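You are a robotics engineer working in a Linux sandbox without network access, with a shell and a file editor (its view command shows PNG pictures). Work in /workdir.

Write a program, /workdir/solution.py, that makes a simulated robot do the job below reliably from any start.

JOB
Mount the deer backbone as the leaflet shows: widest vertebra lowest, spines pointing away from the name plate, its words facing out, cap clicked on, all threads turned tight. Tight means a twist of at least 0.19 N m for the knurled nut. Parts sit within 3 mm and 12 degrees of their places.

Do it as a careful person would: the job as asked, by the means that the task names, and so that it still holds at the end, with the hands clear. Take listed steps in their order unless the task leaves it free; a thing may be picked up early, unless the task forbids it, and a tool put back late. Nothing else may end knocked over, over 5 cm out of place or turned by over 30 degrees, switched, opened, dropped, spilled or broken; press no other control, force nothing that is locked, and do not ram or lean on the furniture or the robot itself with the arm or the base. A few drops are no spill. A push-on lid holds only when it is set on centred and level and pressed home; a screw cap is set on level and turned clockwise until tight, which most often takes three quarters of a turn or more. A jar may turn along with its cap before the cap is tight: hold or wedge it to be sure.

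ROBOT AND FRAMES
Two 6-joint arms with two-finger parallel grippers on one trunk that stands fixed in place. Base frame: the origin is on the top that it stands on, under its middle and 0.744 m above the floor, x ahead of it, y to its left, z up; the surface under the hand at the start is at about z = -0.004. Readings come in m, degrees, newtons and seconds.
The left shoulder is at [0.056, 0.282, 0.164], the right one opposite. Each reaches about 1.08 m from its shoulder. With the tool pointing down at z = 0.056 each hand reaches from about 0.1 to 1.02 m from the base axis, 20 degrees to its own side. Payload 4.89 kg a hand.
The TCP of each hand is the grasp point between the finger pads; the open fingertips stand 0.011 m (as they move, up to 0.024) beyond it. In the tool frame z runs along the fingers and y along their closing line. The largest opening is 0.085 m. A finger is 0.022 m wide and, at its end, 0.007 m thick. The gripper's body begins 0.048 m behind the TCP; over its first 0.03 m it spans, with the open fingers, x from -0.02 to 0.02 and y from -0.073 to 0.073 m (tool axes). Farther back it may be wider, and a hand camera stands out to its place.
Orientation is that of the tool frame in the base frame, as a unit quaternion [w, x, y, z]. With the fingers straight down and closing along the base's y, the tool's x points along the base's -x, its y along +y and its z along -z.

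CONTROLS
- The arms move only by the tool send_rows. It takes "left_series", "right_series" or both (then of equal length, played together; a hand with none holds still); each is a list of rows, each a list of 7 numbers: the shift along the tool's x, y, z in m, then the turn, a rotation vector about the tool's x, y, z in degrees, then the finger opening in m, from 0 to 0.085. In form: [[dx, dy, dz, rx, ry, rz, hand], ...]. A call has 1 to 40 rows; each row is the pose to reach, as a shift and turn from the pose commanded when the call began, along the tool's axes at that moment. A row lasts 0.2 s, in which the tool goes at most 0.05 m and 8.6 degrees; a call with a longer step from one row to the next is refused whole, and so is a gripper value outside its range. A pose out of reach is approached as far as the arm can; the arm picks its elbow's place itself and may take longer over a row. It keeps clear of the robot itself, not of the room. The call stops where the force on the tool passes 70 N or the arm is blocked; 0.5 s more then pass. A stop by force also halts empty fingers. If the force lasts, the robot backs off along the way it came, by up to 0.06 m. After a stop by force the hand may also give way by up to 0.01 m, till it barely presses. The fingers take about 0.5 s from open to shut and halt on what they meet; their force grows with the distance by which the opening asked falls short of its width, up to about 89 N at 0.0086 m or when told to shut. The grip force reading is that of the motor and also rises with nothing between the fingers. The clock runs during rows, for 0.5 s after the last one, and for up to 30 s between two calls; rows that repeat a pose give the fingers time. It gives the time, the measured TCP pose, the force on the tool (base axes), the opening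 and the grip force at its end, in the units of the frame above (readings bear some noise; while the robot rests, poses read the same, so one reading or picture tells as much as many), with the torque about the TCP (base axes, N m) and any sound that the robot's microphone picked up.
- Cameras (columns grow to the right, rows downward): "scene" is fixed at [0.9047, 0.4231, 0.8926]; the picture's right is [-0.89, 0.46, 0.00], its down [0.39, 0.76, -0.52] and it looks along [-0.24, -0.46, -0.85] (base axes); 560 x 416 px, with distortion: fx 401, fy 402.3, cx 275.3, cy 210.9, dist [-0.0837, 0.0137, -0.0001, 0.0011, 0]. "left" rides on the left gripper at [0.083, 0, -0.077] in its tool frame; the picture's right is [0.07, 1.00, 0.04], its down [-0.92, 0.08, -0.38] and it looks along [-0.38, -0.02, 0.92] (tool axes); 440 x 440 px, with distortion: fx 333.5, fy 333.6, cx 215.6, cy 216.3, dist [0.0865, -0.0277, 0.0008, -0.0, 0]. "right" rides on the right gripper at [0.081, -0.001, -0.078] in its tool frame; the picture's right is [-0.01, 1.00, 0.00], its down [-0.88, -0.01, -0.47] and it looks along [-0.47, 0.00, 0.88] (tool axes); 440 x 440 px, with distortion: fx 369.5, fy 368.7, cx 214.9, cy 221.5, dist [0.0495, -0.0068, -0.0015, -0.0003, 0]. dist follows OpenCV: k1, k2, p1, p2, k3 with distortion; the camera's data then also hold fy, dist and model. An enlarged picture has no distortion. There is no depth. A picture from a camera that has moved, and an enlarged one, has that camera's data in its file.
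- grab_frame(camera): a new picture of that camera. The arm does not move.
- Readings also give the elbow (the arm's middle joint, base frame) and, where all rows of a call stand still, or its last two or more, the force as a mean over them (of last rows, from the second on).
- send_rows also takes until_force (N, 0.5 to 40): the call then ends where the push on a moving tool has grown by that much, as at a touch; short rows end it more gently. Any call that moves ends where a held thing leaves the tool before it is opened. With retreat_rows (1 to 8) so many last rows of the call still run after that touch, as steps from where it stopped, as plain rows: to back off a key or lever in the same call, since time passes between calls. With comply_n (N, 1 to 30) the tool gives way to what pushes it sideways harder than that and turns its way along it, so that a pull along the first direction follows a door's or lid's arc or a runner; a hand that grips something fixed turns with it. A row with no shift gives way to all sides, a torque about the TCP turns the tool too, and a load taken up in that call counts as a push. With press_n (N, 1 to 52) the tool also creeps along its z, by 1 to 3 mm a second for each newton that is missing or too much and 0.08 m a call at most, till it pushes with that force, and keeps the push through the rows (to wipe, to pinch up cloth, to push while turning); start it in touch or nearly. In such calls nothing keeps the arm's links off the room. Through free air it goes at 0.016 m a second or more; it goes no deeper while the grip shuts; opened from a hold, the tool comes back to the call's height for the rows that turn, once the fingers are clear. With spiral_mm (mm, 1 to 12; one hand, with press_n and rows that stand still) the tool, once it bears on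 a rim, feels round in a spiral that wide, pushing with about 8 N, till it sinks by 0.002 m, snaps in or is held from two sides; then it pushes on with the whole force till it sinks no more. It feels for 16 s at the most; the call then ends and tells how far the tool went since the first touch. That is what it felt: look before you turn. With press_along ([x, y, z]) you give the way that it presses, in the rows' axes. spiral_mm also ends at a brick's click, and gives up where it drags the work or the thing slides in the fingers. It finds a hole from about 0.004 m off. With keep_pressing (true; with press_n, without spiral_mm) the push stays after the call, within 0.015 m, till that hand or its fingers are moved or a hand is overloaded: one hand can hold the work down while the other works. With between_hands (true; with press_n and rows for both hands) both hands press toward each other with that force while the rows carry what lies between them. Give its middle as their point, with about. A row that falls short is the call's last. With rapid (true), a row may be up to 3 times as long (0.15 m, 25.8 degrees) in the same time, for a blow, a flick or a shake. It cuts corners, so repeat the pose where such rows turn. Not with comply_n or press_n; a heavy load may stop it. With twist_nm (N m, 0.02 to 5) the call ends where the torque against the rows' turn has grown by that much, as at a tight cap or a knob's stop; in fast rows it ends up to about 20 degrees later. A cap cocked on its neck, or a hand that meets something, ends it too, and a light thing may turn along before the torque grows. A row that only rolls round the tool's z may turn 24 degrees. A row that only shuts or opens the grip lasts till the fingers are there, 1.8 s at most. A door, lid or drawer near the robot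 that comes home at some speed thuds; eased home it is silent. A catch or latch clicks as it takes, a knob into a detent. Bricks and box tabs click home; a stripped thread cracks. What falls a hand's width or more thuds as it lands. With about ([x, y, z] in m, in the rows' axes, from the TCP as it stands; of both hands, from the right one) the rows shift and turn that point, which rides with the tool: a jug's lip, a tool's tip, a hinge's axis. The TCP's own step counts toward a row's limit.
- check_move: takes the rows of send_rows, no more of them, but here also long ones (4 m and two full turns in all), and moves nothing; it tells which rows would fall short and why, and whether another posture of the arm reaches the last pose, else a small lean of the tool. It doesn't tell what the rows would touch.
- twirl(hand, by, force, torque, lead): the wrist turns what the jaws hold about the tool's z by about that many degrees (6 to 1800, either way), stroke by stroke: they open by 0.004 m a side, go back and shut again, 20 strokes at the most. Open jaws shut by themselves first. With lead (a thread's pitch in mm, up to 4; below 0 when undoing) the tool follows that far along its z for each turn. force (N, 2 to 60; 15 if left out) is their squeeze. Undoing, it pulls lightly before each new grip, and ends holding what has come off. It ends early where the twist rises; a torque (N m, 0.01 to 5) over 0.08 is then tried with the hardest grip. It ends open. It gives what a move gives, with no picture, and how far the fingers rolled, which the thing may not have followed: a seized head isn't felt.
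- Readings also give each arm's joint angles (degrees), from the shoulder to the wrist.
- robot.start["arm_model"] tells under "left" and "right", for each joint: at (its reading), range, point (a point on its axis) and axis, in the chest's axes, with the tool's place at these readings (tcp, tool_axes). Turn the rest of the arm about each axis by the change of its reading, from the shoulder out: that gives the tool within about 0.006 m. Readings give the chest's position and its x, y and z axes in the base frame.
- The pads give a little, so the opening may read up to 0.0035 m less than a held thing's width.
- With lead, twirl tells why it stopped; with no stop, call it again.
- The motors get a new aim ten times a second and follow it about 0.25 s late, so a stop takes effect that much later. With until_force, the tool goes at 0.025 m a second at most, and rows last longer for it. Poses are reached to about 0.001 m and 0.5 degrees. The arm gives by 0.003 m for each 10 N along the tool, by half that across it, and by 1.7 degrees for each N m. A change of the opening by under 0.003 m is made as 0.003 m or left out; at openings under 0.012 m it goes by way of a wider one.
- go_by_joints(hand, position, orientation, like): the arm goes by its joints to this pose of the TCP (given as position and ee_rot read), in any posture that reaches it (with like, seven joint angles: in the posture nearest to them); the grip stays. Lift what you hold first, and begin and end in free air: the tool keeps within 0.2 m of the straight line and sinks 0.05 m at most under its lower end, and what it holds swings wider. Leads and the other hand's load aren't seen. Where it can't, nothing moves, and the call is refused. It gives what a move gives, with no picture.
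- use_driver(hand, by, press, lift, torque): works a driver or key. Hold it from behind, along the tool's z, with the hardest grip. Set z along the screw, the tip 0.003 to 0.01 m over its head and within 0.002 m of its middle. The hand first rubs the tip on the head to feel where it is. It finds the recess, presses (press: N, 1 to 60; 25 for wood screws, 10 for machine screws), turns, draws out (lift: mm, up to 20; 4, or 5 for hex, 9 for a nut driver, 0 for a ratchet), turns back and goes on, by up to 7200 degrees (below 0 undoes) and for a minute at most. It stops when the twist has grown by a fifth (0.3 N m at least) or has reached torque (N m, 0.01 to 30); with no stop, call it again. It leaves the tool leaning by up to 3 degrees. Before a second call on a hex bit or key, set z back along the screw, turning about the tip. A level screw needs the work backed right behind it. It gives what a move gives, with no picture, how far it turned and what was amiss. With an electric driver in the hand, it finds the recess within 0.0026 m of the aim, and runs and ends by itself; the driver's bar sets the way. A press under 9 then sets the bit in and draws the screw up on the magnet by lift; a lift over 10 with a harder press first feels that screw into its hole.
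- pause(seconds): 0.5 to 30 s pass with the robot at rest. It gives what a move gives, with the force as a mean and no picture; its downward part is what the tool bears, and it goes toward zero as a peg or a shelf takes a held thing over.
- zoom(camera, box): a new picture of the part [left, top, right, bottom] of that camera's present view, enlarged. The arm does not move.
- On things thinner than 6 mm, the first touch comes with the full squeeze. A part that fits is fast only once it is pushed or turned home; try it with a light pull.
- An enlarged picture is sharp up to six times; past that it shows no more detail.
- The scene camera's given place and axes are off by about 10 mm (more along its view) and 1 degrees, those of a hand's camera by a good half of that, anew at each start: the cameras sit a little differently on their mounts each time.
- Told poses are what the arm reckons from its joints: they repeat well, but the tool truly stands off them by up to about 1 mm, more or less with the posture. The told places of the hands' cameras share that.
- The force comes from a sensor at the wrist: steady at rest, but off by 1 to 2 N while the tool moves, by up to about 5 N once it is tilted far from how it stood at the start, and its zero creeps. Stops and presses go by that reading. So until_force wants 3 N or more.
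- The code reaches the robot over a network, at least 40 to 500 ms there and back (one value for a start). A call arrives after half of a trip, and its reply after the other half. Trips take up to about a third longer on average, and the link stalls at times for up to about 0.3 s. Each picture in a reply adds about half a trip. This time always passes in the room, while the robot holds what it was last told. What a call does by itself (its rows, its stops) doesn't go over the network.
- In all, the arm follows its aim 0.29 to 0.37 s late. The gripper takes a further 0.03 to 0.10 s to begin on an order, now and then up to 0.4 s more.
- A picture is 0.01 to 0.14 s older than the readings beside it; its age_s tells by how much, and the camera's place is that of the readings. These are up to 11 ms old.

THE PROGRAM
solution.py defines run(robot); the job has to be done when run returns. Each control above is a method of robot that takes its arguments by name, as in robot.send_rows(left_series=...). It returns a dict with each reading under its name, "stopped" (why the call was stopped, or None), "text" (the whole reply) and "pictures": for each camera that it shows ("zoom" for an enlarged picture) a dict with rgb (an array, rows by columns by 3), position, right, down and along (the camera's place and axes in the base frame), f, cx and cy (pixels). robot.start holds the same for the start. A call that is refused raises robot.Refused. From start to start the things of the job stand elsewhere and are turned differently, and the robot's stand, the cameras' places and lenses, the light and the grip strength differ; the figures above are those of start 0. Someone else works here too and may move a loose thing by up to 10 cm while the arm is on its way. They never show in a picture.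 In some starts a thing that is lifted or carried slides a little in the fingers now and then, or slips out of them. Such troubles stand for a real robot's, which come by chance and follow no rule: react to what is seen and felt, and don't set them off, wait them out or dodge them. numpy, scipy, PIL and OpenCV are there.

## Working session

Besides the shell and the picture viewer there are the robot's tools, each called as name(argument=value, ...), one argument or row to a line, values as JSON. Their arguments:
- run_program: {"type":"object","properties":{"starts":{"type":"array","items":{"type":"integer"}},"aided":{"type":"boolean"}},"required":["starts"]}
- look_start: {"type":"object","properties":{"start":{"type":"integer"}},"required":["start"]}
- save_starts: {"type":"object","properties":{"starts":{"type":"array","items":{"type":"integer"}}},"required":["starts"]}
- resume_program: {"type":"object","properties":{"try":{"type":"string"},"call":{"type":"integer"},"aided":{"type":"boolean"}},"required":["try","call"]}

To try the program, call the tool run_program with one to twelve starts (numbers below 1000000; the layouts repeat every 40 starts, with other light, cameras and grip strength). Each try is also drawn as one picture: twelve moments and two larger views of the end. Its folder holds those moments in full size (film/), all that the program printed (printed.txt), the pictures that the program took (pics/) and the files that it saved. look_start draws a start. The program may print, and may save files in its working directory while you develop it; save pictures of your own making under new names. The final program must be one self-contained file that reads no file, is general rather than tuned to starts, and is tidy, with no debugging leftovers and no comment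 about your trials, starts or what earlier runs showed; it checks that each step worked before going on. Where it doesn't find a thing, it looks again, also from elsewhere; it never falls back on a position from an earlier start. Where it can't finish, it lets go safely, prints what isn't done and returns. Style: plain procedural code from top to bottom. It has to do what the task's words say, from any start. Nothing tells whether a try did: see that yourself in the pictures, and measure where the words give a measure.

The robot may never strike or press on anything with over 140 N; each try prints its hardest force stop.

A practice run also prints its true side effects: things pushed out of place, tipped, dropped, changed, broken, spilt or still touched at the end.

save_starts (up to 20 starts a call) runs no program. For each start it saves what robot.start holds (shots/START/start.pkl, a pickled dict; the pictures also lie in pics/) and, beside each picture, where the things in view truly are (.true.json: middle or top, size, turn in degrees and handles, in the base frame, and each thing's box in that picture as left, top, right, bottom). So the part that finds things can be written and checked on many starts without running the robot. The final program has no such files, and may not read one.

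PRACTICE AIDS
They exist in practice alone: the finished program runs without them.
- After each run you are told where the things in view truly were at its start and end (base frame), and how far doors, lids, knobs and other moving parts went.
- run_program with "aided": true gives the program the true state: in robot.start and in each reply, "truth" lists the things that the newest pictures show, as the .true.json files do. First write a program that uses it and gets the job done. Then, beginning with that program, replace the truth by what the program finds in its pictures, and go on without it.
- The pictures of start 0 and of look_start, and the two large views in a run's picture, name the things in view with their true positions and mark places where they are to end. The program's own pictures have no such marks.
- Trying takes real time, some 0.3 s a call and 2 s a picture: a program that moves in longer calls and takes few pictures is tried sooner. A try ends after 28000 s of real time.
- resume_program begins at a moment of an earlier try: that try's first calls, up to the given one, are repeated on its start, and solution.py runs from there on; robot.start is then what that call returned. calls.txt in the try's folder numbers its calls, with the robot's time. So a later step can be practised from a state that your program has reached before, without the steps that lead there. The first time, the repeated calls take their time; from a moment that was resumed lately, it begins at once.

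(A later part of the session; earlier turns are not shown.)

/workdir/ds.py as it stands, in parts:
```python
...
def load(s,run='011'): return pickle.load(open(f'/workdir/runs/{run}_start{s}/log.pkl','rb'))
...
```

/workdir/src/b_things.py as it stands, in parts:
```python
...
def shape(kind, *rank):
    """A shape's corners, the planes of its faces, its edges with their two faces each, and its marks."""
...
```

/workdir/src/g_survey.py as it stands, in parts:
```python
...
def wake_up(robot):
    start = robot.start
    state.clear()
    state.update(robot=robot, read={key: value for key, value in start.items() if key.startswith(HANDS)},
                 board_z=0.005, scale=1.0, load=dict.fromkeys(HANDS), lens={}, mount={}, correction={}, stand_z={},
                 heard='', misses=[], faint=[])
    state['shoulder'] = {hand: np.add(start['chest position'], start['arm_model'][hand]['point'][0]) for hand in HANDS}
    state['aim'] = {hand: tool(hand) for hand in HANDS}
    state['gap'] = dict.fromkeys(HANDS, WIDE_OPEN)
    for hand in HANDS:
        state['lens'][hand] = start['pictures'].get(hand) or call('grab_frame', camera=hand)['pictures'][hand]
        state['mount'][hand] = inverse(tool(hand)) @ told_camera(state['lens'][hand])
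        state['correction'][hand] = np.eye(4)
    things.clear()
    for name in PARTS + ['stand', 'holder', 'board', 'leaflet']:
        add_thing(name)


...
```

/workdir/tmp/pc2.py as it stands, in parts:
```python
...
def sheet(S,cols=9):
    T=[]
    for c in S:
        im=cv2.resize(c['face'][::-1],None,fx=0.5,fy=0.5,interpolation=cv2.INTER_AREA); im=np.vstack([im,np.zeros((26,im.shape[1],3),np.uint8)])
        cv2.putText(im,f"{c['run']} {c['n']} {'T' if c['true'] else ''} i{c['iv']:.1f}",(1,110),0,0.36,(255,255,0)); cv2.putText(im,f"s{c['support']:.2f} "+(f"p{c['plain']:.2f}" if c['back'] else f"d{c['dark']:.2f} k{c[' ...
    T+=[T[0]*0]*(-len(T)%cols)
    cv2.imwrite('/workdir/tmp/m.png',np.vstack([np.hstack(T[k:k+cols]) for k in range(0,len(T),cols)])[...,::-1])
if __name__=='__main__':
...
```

run_program(
  starts=[203,226,57],
)

```text
start 203: the program ran to its end; ended at 1241 s after 711 calls; force stops 0; side effects: none; picture: runs/047_start203/film.png
truly, at the start (base frame, m): slate specimen stand middle [0.529, -0.02, 0.128], turned -36.0 degrees; loin vertebra middle [0.493, -0.312, 0.018], turned 99.0 degrees; cork disc middle [0.609, 0.2, 0.014], turned 89.0 degrees; loin vertebra middle [0.593, -0.22, 0.017], turned 130.0 degrees; cork disc middle [0.611, 0.264, 0.014], turned 100.0 degrees; loin vertebra middle [0.516, -0.199, 0.017], turned -12.0 degrees; cork disc middle [0.611, 0.333, 0.014], turned 69.0 degrees; loin vertebra middle [0.602, -0.336, 0.016], turned -106.0 degrees; cork disc middle [0.539, 0.2, 0.014], turned 88.0 degrees; loin vertebra middle [0.359, -0.36, 0.016], turned 34.0 degrees; cork disc middle [0.542, 0.267, 0.014], turned -100.0 degrees; loin vertebra middle [0.464, 0.196, 0.015], turned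 20.0 degrees; name plate middle [0.592, 0.114, 0.019], turned -104.0 degrees; knurled nut middle [0.653, 0.406, 0.001], turned -97.0 degrees; acorn cap middle [0.458, 0.3, 0.01], turned 28.0 degrees; backbone project board middle [0.497, -0.016, 0.003], turned 89.0 degrees
truly, at the end (base frame, m): slate specimen stand middle [0.528, -0.02, 0.128], turned -36.0 degrees; loin vertebra middle [0.537, -0.009, 0.049], turned -39.0 degrees; cork disc middle [0.528, -0.02, 0.101], turned 74.0 degrees; loin vertebra middle [0.537, -0.008, 0.084], turned -36.0 degrees; cork disc middle [0.529, -0.02, 0.166], turned 68.0 degrees; loin vertebra middle [0.537, -0.007, 0.117], turned -35.0 degrees; cork disc middle [0.528, -0.02, 0.197], turned 33.0 degrees; loin vertebra middle [0.539, -0.008, 0.15], turned -44.0 degrees; cork disc middle [0.528, -0.02, 0.067], turned 74.0 degrees; loin vertebra middle [0.538, -0.007, 0.181], turned -37.0 degrees; cork disc middle [0.529, -0.019, 0.134], turned -139.0 degrees; loin vertebra middle [0.538, -0.006, 0.212], turned -36.0 degrees; name plate middle [0.503, -0.053, 0.041], turned -36.0 degrees; knurled nut middle [0.528, -0.02, 0.231], turned 171.0 degrees; acorn cap middle [0.528, -0.02, 0.254], turned 164.0 degrees; backbone leaflet middle [0.187, -0.062, 0.127], turned 93.0 degrees
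Trouble: the nut did not come along
The backbone is mounted.

start 226: the program ran to its end; ended at 1344 s after 737 calls; force stops 0; side effects: none; picture: runs/047_start226/film.png
truly, at the start (base frame, m): slate specimen stand middle [0.376, 0.039, 0.127], turned 134.0 degrees; loin vertebra middle [0.657, -0.387, 0.015], turned -40.0 degrees; cork disc middle [0.549, 0.231, 0.011], turned 108.0 degrees; loin vertebra middle [0.594, -0.027, 0.015], turned 104.0 degrees; cork disc middle [0.534, 0.295, 0.011], turned 96.0 degrees; loin vertebra middle [0.465, -0.169, 0.014], turned -65.0 degrees; cork disc middle [0.521, 0.358, 0.011], turned 98.0 degrees; loin vertebra middle [0.698, -0.272, 0.017], turned 92.0 degrees; cork disc middle [0.485, 0.219, 0.011], turned -81.0 degrees; loin vertebra middle [0.444, -0.309, 0.013], turned 112.0 degrees; cork disc middle [0.469, 0.277, 0.011], turned 103.0 degrees; loin vertebra middle [0.596, -0.271, 0.013], turned -18.0 degrees; name plate middle [0.588, 0.152, 0.016], turned -88.0 degrees; knurled nut middle [0.5, 0.019, 0.007], turned -79.0 degrees; acorn cap middle [0.367, 0.321, 0.008], turned -92.0 degrees; backbone project board middle [0.489, -0.006, 0.0], turned 102.0 degrees
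truly, at the end (base frame, m): slate specimen stand middle [0.375, 0.041, 0.127], turned 133.0 degrees; loin vertebra middle [0.365, 0.032, 0.047], turned 133.0 degrees; cork disc middle [0.375, 0.041, 0.132], turned 81.0 degrees; loin vertebra middle [0.364, 0.031, 0.082], turned 132.0 degrees; cork disc middle [0.375, 0.042, 0.165], turned 70.0 degrees; loin vertebra middle [0.364, 0.031, 0.116], turned 132.0 degrees; cork disc middle [0.375, 0.041, 0.196], turned 44.0 degrees; loin vertebra middle [0.363, 0.031, 0.149], turned 132.0 degrees; cork disc middle [0.376, 0.041, 0.064], turned -109.0 degrees; loin vertebra middle [0.364, 0.03, 0.18], turned 134.0 degrees; cork disc middle [0.375, 0.042, 0.099], turned 65.0 degrees; loin vertebra middle [0.363, 0.031, 0.211], turned 132.0 degrees; name plate middle [0.407, 0.07, 0.039], turned 133.0 degrees; knurled nut middle [0.375, 0.041, 0.231], turned 157.0 degrees; acorn cap middle [0.375, 0.041, 0.253], turned 157.0 degrees
Trouble: the nut has moved
Trouble: the nut is not where it was
The backbone is mounted.

start 57: the program ran to its end; ended at 387 s after 204 calls; force stops 0; side effects: none; picture: runs/047_start57/film.png
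truly, at the start (base frame, m): slate specimen stand middle [0.391, 0.048, 0.122], turned -33.0 degrees; loin vertebra middle [0.705, -0.297, 0.016], turned 154.0 degrees; cork disc middle [0.364, 0.195, 0.012], turned -29.0 degrees; loin vertebra middle [0.615, -0.092, 0.016], turned -54.0 degrees; cork disc middle [0.327, 0.243, 0.012], turned -45.0 degrees; loin vertebra middle [0.515, -0.194, 0.015], turned 155.0 degrees; cork disc middle [0.285, 0.289, 0.012], turned -38.0 degrees; loin vertebra middle [0.549, -0.299, 0.015], turned 48.0 degrees; cork disc middle [0.316, 0.155, 0.012], turned 117.0 degrees; loin vertebra middle [0.69, -0.2, 0.014], turned -110.0 degrees; cork disc middle [0.276, 0.194, 0.012], turned -28.0 degrees; loin vertebra middle [0.557, -0.022, 0.014], turned 164.0 degrees; knurled nut middle [0.348, -0.133, 0.009], turned -7.0 degrees; acorn cap middle [0.208, 0.145, 0.009], turned -177.0 degrees; backbone leaflet middle [0.253, -0.31, 0.138], turned 87.0 degrees; backbone project board middle [0.431, -0.03, 0.002], turned 132.0 degrees
truly, at the end (base frame, m): slate specimen stand middle [0.391, 0.048, 0.122], turned -33.0 degrees; loin vertebra middle [0.705, -0.297, 0.016], turned 154.0 degrees; cork disc middle [0.364, 0.195, 0.012], turned -29.0 degrees; loin vertebra middle [0.615, -0.092, 0.016], turned -54.0 degrees; cork disc middle [0.327, 0.243, 0.012], turned -45.0 degrees; loin vertebra middle [0.515, -0.194, 0.015], turned 155.0 degrees; cork disc middle [0.285, 0.289, 0.012], turned -38.0 degrees; loin vertebra middle [0.549, -0.299, 0.015], turned 48.0 degrees; cork disc middle [0.316, 0.155, 0.012], turned 117.0 degrees; loin vertebra middle [0.69, -0.2, 0.014], turned -110.0 degrees; cork disc middle [0.276,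 0.194, 0.012], turned -28.0 degrees; loin vertebra middle [0.557, -0.022, 0.014], turned 164.0 degrees; name plate middle [0.439, 0.136, 0.017], turned -48.0 degrees; knurled nut middle [0.348, -0.133, 0.009], turned -7.0 degrees; acorn cap middle [0.208, 0.145, 0.009], turned -177.0 degrees
Trouble: the nut was not found
Not done: the vertebra 1 is not mounted; the cork disc 1 is not mounted; the vertebra 2 is not mounted; the cork disc 2 is not mounted; the vertebra 3 is not mounted; the cork disc 3 is not mounted; the vertebra 4 is not mounted; the cork disc 4 is not mounted; the vertebra 5 is not mounted; the cork disc 5 is not mounted; the vertebra 6 is not mounted; the nut is not mounted; the cap is not mounted; the name plate is not mounted; the nut is not tight; the cap has not clicked; the leaflet was not seen back in its place
```

```bash
cd /workdir && ls runs/047_start57 runs/047_start57/film && ls runs/047_start57/pics | wc -l && ls runs/047_start57/pics | head -20; cat src/i_leaflet.py
```

```text
runs/047_start57:
calls.txt
film
film.png
pics
printed.txt
solution.py

runs/047_start57/film:
00_0s.png
01_30s.png
02_49s.png
03_73s.png
04_98s.png
05_117s.png
06_147s.png
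07_175s.png
08_220s.png
09_272s.png
10_321s.png
11_387s.png
292
000_left.json
000_left.png
000_right.json
000_right.png
000_scene.json
000_scene.png
002_zoom.json
002_zoom.png
005_zoom.json
005_zoom.png
011_zoom.json
011_zoom.png
012_zoom.json
012_zoom.png
017_zoom.json
017_zoom.png
018_zoom.json
018_zoom.png
019_zoom.json
019_zoom.png
# ---------------------------------------------------------------- the leaflet, which may stand in an arm's way

MOST_LEGS = 4  # of the leaflet's way, each with a grip of its own


def leaflet_path(*stations):
    """The leaflet's poses from where it stands through these stations."""
    path = [things['leaflet']['pose']]
    for start, goal in itertools.pairwise((path[0], *stations)):
        swing, count = wrap(heading(goal[:3, 0]) - heading(start[:3, 0])), 2 + int(apart(start, goal)[0] / 0.025)
        path += [upright(start[:3, 3] * (1 - s) + goal[:3, 3] * s, heading(start[:3, 0]) + swing * s) for s in np.linspace(0, 1, count)[1:]]
    return path


def by_board(pose, gap):
    """The leaflet's pose, set along the board's rear edge at this distance from it."""
    board = things['board']
    x, y, z = (inverse(board['pose']) @ pose)[:3, 3]
    return board['pose'] @ upright([x, np.sign(y) * (size(board)[1] / 2 + gap), z], 180 * (y < 0))


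def leaflet_room(pose, cloud):
    """How far the leaflet, with the foot plate behind it, keeps from the board and from everything else."""
    rooms = [box_distance(carry(inverse(place), cloud[:, :3]), np.array([[[-0.21, 0, 0], [0.21, depth, 0]]])) - cloud[:, 3]
             for place, depth in ((pose, 0.193), (pose @ turn(EX, 60), 0.302))]
    return min(np.min(rooms), beyond('board', carry(pose, line(-0.21 * EX, 0.21 * EX, 0.02))).min())


def leaflet_grips(path):
    """Ways to take the leaflet along the path by its top edge: hand, grasp, the tool's poses and the room taken."""
    rest = obstacles('leaflet')
    sheets = [cloud_of(things['leaflet'], pose) for pose in path]
    scenes, sweep = [np.vstack([rest, sheet]) for sheet in sheets], np.vstack([rest, *sheets])
    holds = sorted(itertools.product((0, 0.06, -0.06, 0.12, -0.12, 0.18, -0.18), (0, 20, -20, 40, -40, 55)),
                   key=lambda hold: abs(hold[0]) + abs(hold[1]) / 400)
    for room, (x, tilt), hand, azimuth in itertools.product((0.012, 0.004), holds, HANDS, (0, 180)):
        grasp = shift(x, 0.15, 0.263) @ turn(EX, -30) @ hand_down((0, 0, 0), azimuth, tilt) @ shift(z=0.004)
        poses = [pose @ grasp for pose in path] + [pose @ grasp @ shift(z=-0.05) for pose in (path[0], path[-1])]
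        if any(hand == earlier and np.abs(tried - poses[0]).max() < 0.04 for earlier, tried in things['leaflet']['failed']):
            continue
        if all(clearance(hand, pose, 0.04, scene) > room for pose, scene in zip(poses, scenes + [scenes[0], scenes[-1]])):
            if any(waiting_places(OTHER[hand], poses, sweep, 0.04)):
                yield hand, grasp, poses, sweep


def legs_of(path, most):
    """The path in at most so many legs, each as long as one grip serves; empty if that cannot be done."""
    if any(leaflet_grips(path)):
        return [path]
    if most == 1:
        return []
    last = bisect.bisect(range(2, len(path)), False, key=lambda count: not any(leaflet_grips(path[:count])))
    rest = legs_of(path[last:], most - 1) if last else []
    return rest and [path[:last + 1]] + rest


def leaflet_route(goal, most):
    """The legs of a free way to the goal: straight or, in several legs, along the board's edge. Empty if there is none."""
    start, cloud = things['leaflet']['pose'], obstacles('leaflet')
    paths = [leaflet_path(goal)] + [leaflet_path(by_board(start, gap), by_board(goal, gap), goal)
                                    for gap in (0.027, 0.018, 0.009) if most > 1]
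    least = min(0.01, leaflet_room(start, cloud), leaflet_room(goal, cloud)) - 2 * MM
    paths = [path for path in paths if all(leaflet_room(pose, cloud) > least for pose in path)]
    return next(filter(None, (legs_of(path, count) for count in sorted({1, most}) for path in paths)), [])


def measure_leaflet():
    """Look at the leaflet's two lower corners."""
    leaflet, views = things['leaflet'], []
    for x in (-0.15, 0.15):
        point, front = carry(leaflet['pose'], [x, 0.03, 0.05]), heading(-leaflet['pose'][:3, 1])
        for hand in sorted(HANDS, key=lambda hand: hand not in state['stand_z']):
            state['gap'][hand] = WIDE_OPEN
            view = look(hand, point, None, 0.55, (15, 30, 42), front + np.arange(-80, 81, 20))
            if view:
                views.append(view)
                break
    pose = find_leaflet(views, leaflet['pose']) if views else None
    if pose is None:
        raise Trouble('the leaflet is not where it was')
    leaflet['pose'] = pose


def slide_leaflet(path):
    """Take the leaflet along the path by its top edge."""
    for hand, grasp, poses, sweep in leaflet_grips(path):
        state['gap'][hand] = 0.04
        if go(hand, poses[0] @ shift(z=-0.05), poses, sweep):
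            break
        things['leaflet']['failed'].append((hand, poses[0]))
    else:
        raise Trouble('there is no free way to the leaflet')
    try:
        if slide(hand, poses[0], 0.005, until_force=4)['stopped']:
            raise Trouble('the fingers met something on their way to the leaflet')
        set_gap(hand, 0.0)
        way = [state['aim'][hand]] + [shift(z=3 * MM) @ pose @ grasp for pose in path] + [path[-1] @ grasp]
        play(hand, [pose for a, b in itertools.pairwise(way) for pose in between(hand, a, b, 0.013)])
        pose = tool(hand) @ inverse(grasp)
        things['leaflet']['pose'] = upright([*pose[:2, 3], path[-1][2, 3]], heading(pose[:3, 0]))
    finally:
        set_gap(hand, 0.04)
        slide(hand, state['aim'][hand] @ shift(z=-0.05), 0.02)
        measure_leaflet()


def move_leaflet(goal):
    """Slide the leaflet to the goal, leg by leg."""
    for most in range(MOST_LEGS + 2, 0, -1):
        legs = leaflet_route(goal, most)
        if not legs:
            raise Trouble('there is no free way for the leaflet')
        slide_leaflet(legs[0])
        if len(legs) == 1:
            break


def leaflet_refuge(plan, most_legs):
    """A place behind the board where the leaflet is out of this plan's way and hinders the rest least; else None."""
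    leaflet, board, cloud = things['leaflet'], things['board']['pose'], obstacles('leaflet')
    later = [mounting_plan(part, part['pose'], {}) for part in placed() if part['name'] in PARTS and not part['mounted']]
    yaw, options = heading(leaflet['home'][:3, 0]), []
    yaws = yaw, yaw + wrap(2 * (heading(board[:3, 0]) - yaw)) / 2
    for x, y, yaw in itertools.product(np.arange(-0.2 if most_legs == 1 else -0.44, 0.29, 0.04), np.arange(-0.07, 0.025, 0.01), yaws):
        pose = upright(carry(upright(leaflet['home'][:3, 3], yaws[1]), [x, y, 0]), yaw)
        room = leaflet_room(pose, cloud)
        if room > 6 * MM and not hinders(pose, plan['hand'], plan['poses']):
            nearby = [pose @ shift(*offset) for offset in ring(0.015, 0, 4)]
            hindrance = [np.mean([hinders(near, each['hand'], each['poses']) for near in nearby]) for each in [plan] + later if each]
            if hindrance[0] < 0.6:
                options.append((3 * hindrance[0] + sum(hindrance) + 2 * (room < 0.012) + apart(pose, leaflet['pose'])[0], pose))
    options.sort(key=lambda option: option[0])
    return next((pose for _, pose in options[:None if most_legs == 1 else 5] if leaflet_route(pose, most_legs)), None)
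```

View /workdir/runs/047_start57/film.png

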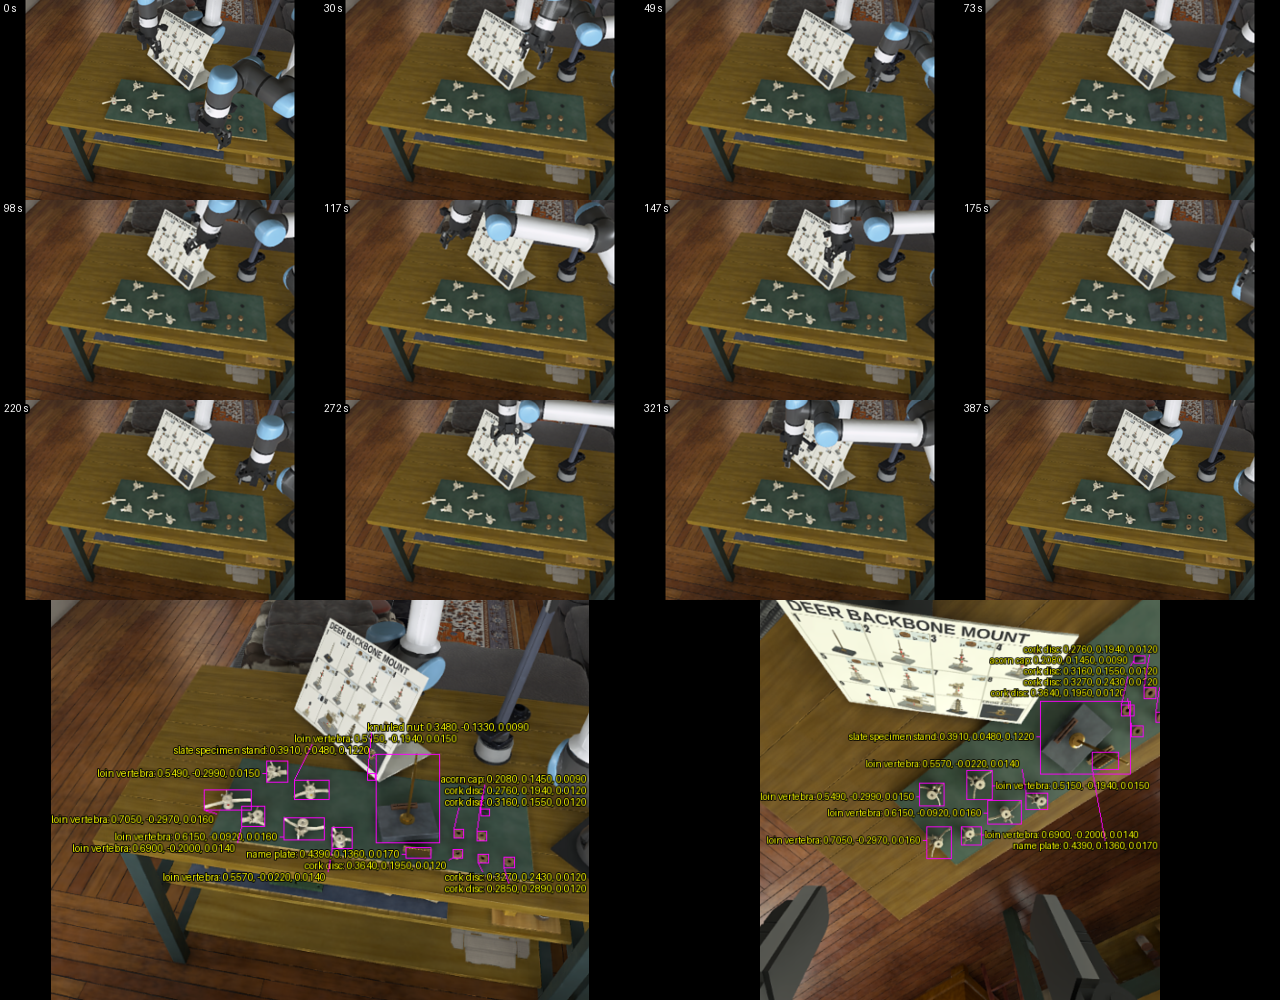

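```bash
cd /workdir && cat runs/047_start57/pics/002_zoom.json; cat > tmp/v57.py <<'EOF'
import json,glob,numpy as np,cv2,sys
d=sys.argv[1]; P=np.array(list(map(float,sys.argv[2:5]))); R=float(sys.argv[5]) if len(sys.argv)>5 else 0.07
tiles=[]
for f in sorted(glob.glob(d+'/pics/*.json')):
    j=json.load(open(f)); 
    if 'position' not in j: continue
    im=cv2.imread(f[:-5]+'.png'); v=P-np.array(j['position']); z=v@j['along']
    F=j.get('f') or j.get('fx')
    if z<=0: continue
    u=j['cx']+F*(v@j['right'])/z; w=j['cy']+F*(v@j['down'])/z
    if 15<u<im.shape[1]-15 and 15<w<im.shape[0]-15:
        r=F*R/z; s=280/(2*r)
        t=cv2.warpAffine(im,np.array([[s,0,140-s*u],[0,s,140-s*w]]),(280,280),flags=cv2.INTER_CUBIC)
        cv2.putText(t,f.split('/')[-1][:-5]+f' {F/z/1000:.1f}px/mm',(3,12),0,0.4,(0,255,255)); tiles.append(t)
print(len(tiles)); tiles=tiles[:25]
while len(tiles)%5: tiles.append(np.zeros((280,280,3),np.uint8))
cv2.imwrite('tmp/m.png',np.vstack([np.hstack(tiles[i:i+5]) for i in range(0,len(tiles),5)]))
EOF
python tmp/v57.py runs/047_start57 0.348 -0.133 0.009
```

```text
{"position": [0.4484, 0.3679, 0.6369], "right": [0.9897, -0.1428, 0.0115], "down": [-0.1305, -0.8647, 0.4851], "along": [-0.0593, -0.4816, -0.8744], "f": 408.7, "cx": 217.5, "cy": 210.1, "age_s": 0.071}30
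```

View /workdir/tmp/m.png

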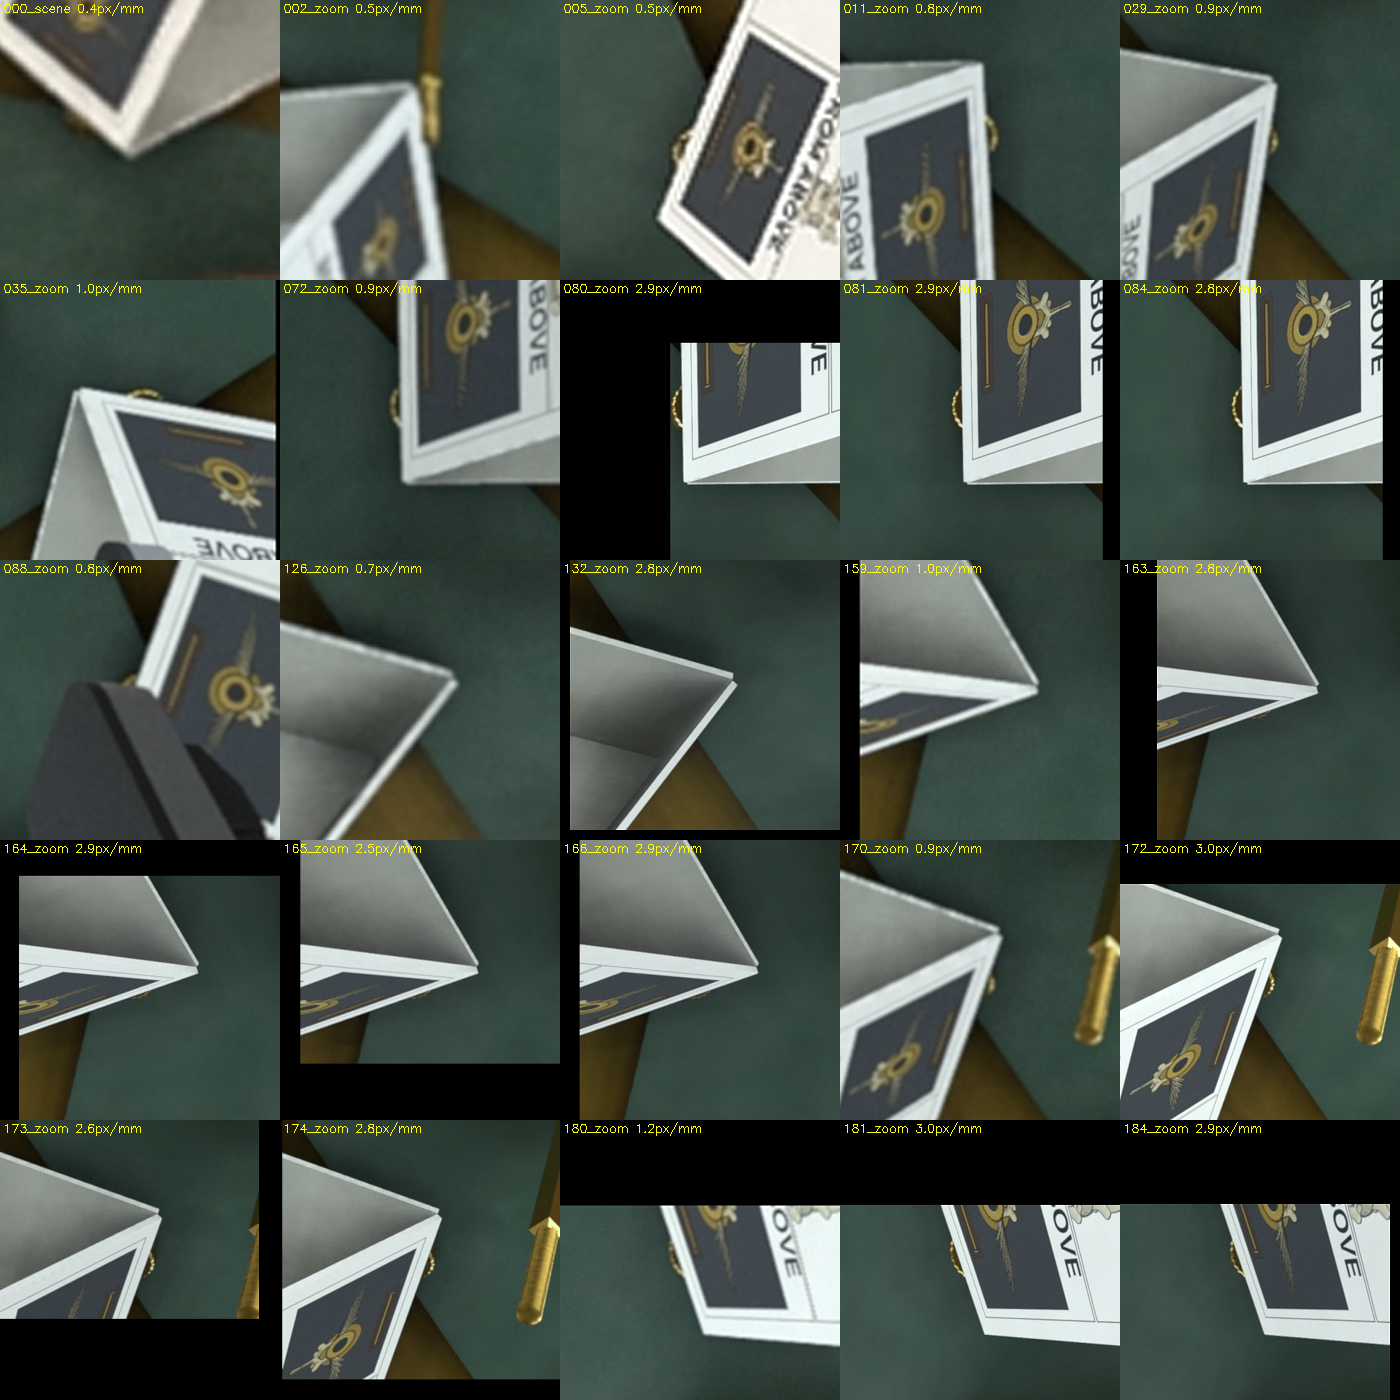

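save_starts(
  starts=[57,97,137,177],
)

```text
shots/57: start.pkl, pics/000_scene.true.json, pics/000_right.true.json, pics/000_left.true.json
shots/97: start.pkl, pics/000_scene.true.json, pics/000_right.true.json, pics/000_left.true.json
shots/137: start.pkl, pics/000_scene.true.json, pics/000_right.true.json, pics/000_left.true.json
shots/177: start.pkl, pics/000_scene.true.json, pics/000_right.true.json, pics/000_left.true.json
```

```bash
cd /workdir && python - <<'EOF'
import json,glob,cv2,numpy as np
T=[]
for s in (17,57,97,137,177):
    seen={}
    for f in glob.glob(f'shots/{s}/pics/*.true.json'):
        j=json.load(open(f))
        for t in (j if isinstance(j,list) else j.get('things',j)):
            if any(w in t['name'] for w in ('leaflet','nut','board','stand','cap')): seen[t['name']]={k:v for k,v in t.items() if k not in('box','name')}
    print(s); [print('  ',k,v) for k,v in seen.items()]
    im=cv2.imread(f'shots/{s}/pics/000_scene.png')
    if im is not None: T.append(cv2.resize(im,(700,520)))
T=T[-4:]
cv2.imwrite('tmp/m.png',np.vstack([np.hstack(T[:2]),np.hstack(T[2:])]))
EOF
ls shots | wc -l; ls shots | sort -n | tr '\n' ' '
```

```text
17
57
   slate specimen stand {'centre': [0.391, 0.048, 0.122], 'size': [0.141, 0.103, 0.241], 'yaw': -33.0, 'tilt': 0, 'foot_top_z': [0.002, 0.243]}
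   knurled nut {'centre': [0.348, -0.133, 0.009], 'size': [0.026, 0.026, 0.013], 'yaw': -7.0, 'tilt': 3, 'foot_top_z': [0.002, 0.016]}
   acorn cap {'centre': [0.208, 0.145, 0.009], 'size': [0.014, 0.014, 0.018], 'yaw': -177.0, 'tilt': 87, 'foot_top_z': [-0.002, 0.019]}
   backbone leaflet {'centre': [0.253, -0.31, 0.138], 'size': [0.42, 0.193, 0.265], 'yaw': 87.0, 'tilt': 3, 'foot_top_z': [-0.006, 0.283]}
   backbone project board {'centre': [0.431, -0.03, 0.002], 'size': [0.789, 0.291, 0.017], 'yaw': 132.0, 'tilt': 0, 'foot_top_z': [-0.006, 0.01]}
97
   slate specimen stand {'centre': [0.391, 0.048, 0.122], 'size': [0.141, 0.103, 0.241], 'yaw': -33.0, 'tilt': 0, 'foot_top_z': [0.002, 0.243]}
   knurled nut {'centre': [0.362, -0.126, 0.009], 'size': [0.026, 0.026, 0.013], 'yaw': -44.0, 'tilt': 0, 'foot_top_z': [0.002, 0.015]}
   backbone project board {'centre': [0.431, -0.03, 0.002], 'size': [0.789, 0.291, 0.017], 'yaw': 132.0, 'tilt': 0, 'foot_top_z': [-0.006, 0.01]}
   backbone leaflet {'centre': [0.262, -0.272, 0.131], 'size': [0.42, 0.193, 0.265], 'yaw': 101.0, 'tilt': 1, 'foot_top_z': [-0.006, 0.269]}
137
   slate specimen stand {'centre': [0.391, 0.048, 0.122], 'size': [0.141, 0.103, 0.241], 'yaw': -32.0, 'tilt': 0, 'foot_top_z': [0.002, 0.243]}
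   knurled nut {'centre': [0.362, -0.127, 0.009], 'size': [0.026, 0.026, 0.013], 'yaw': -49.0, 'tilt': 7, 'foot_top_z': [0.001, 0.018]}
   acorn cap {'centre': [0.208, 0.145, 0.009], 'size': [0.014, 0.014, 0.018], 'yaw': -177.0, 'tilt': 87, 'foot_top_z': [-0.002, 0.019]}
   backbone leaflet {'centre': [0.233, -0.292, 0.136], 'size': [0.42, 0.193, 0.265], 'yaw': 84.0, 'tilt': 7, 'foot_top_z': [-0.006, 0.279]}
177
   slate specimen stand {'centre': [0.391, 0.048, 0.122], 'size': [0.141, 0.103, 0.241], 'yaw': -32.0, 'tilt': 0, 'foot_top_z': [0.002, 0.243]}
   knurled nut {'centre': [0.345, -0.136, 0.009], 'size': [0.026, 0.026, 0.013], 'yaw': -7.0, 'tilt': 7, 'foot_top_z': [0.001, 0.018]}
   acorn cap {'centre': [0.208, 0.145, 0.009], 'size': [0.014, 0.014, 0.018], 'yaw': -177.0, 'tilt': 87, 'foot_top_z': [-0.002, 0.019]}
   backbone project board {'centre': [0.431, -0.03, 0.002], 'size': [0.789, 0.291, 0.017], 'yaw': 132.0, 'tilt': 0, 'foot_top_z': [-0.006, 0.01]}
42
0 1 2 3 4 5 6 7 8 9 10 11 12 13 14 15 16 18 19 20 21 22 23 24 25 26 27 28 29 30 31 32 33 34 35 36 37 38 57 97 137 177 [ WARN:0@0.006] global loadsave.cpp:275 findDecoder imread_('shots/17/pics/000_scene.png'): can't open/read file: check file path/integrity
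```

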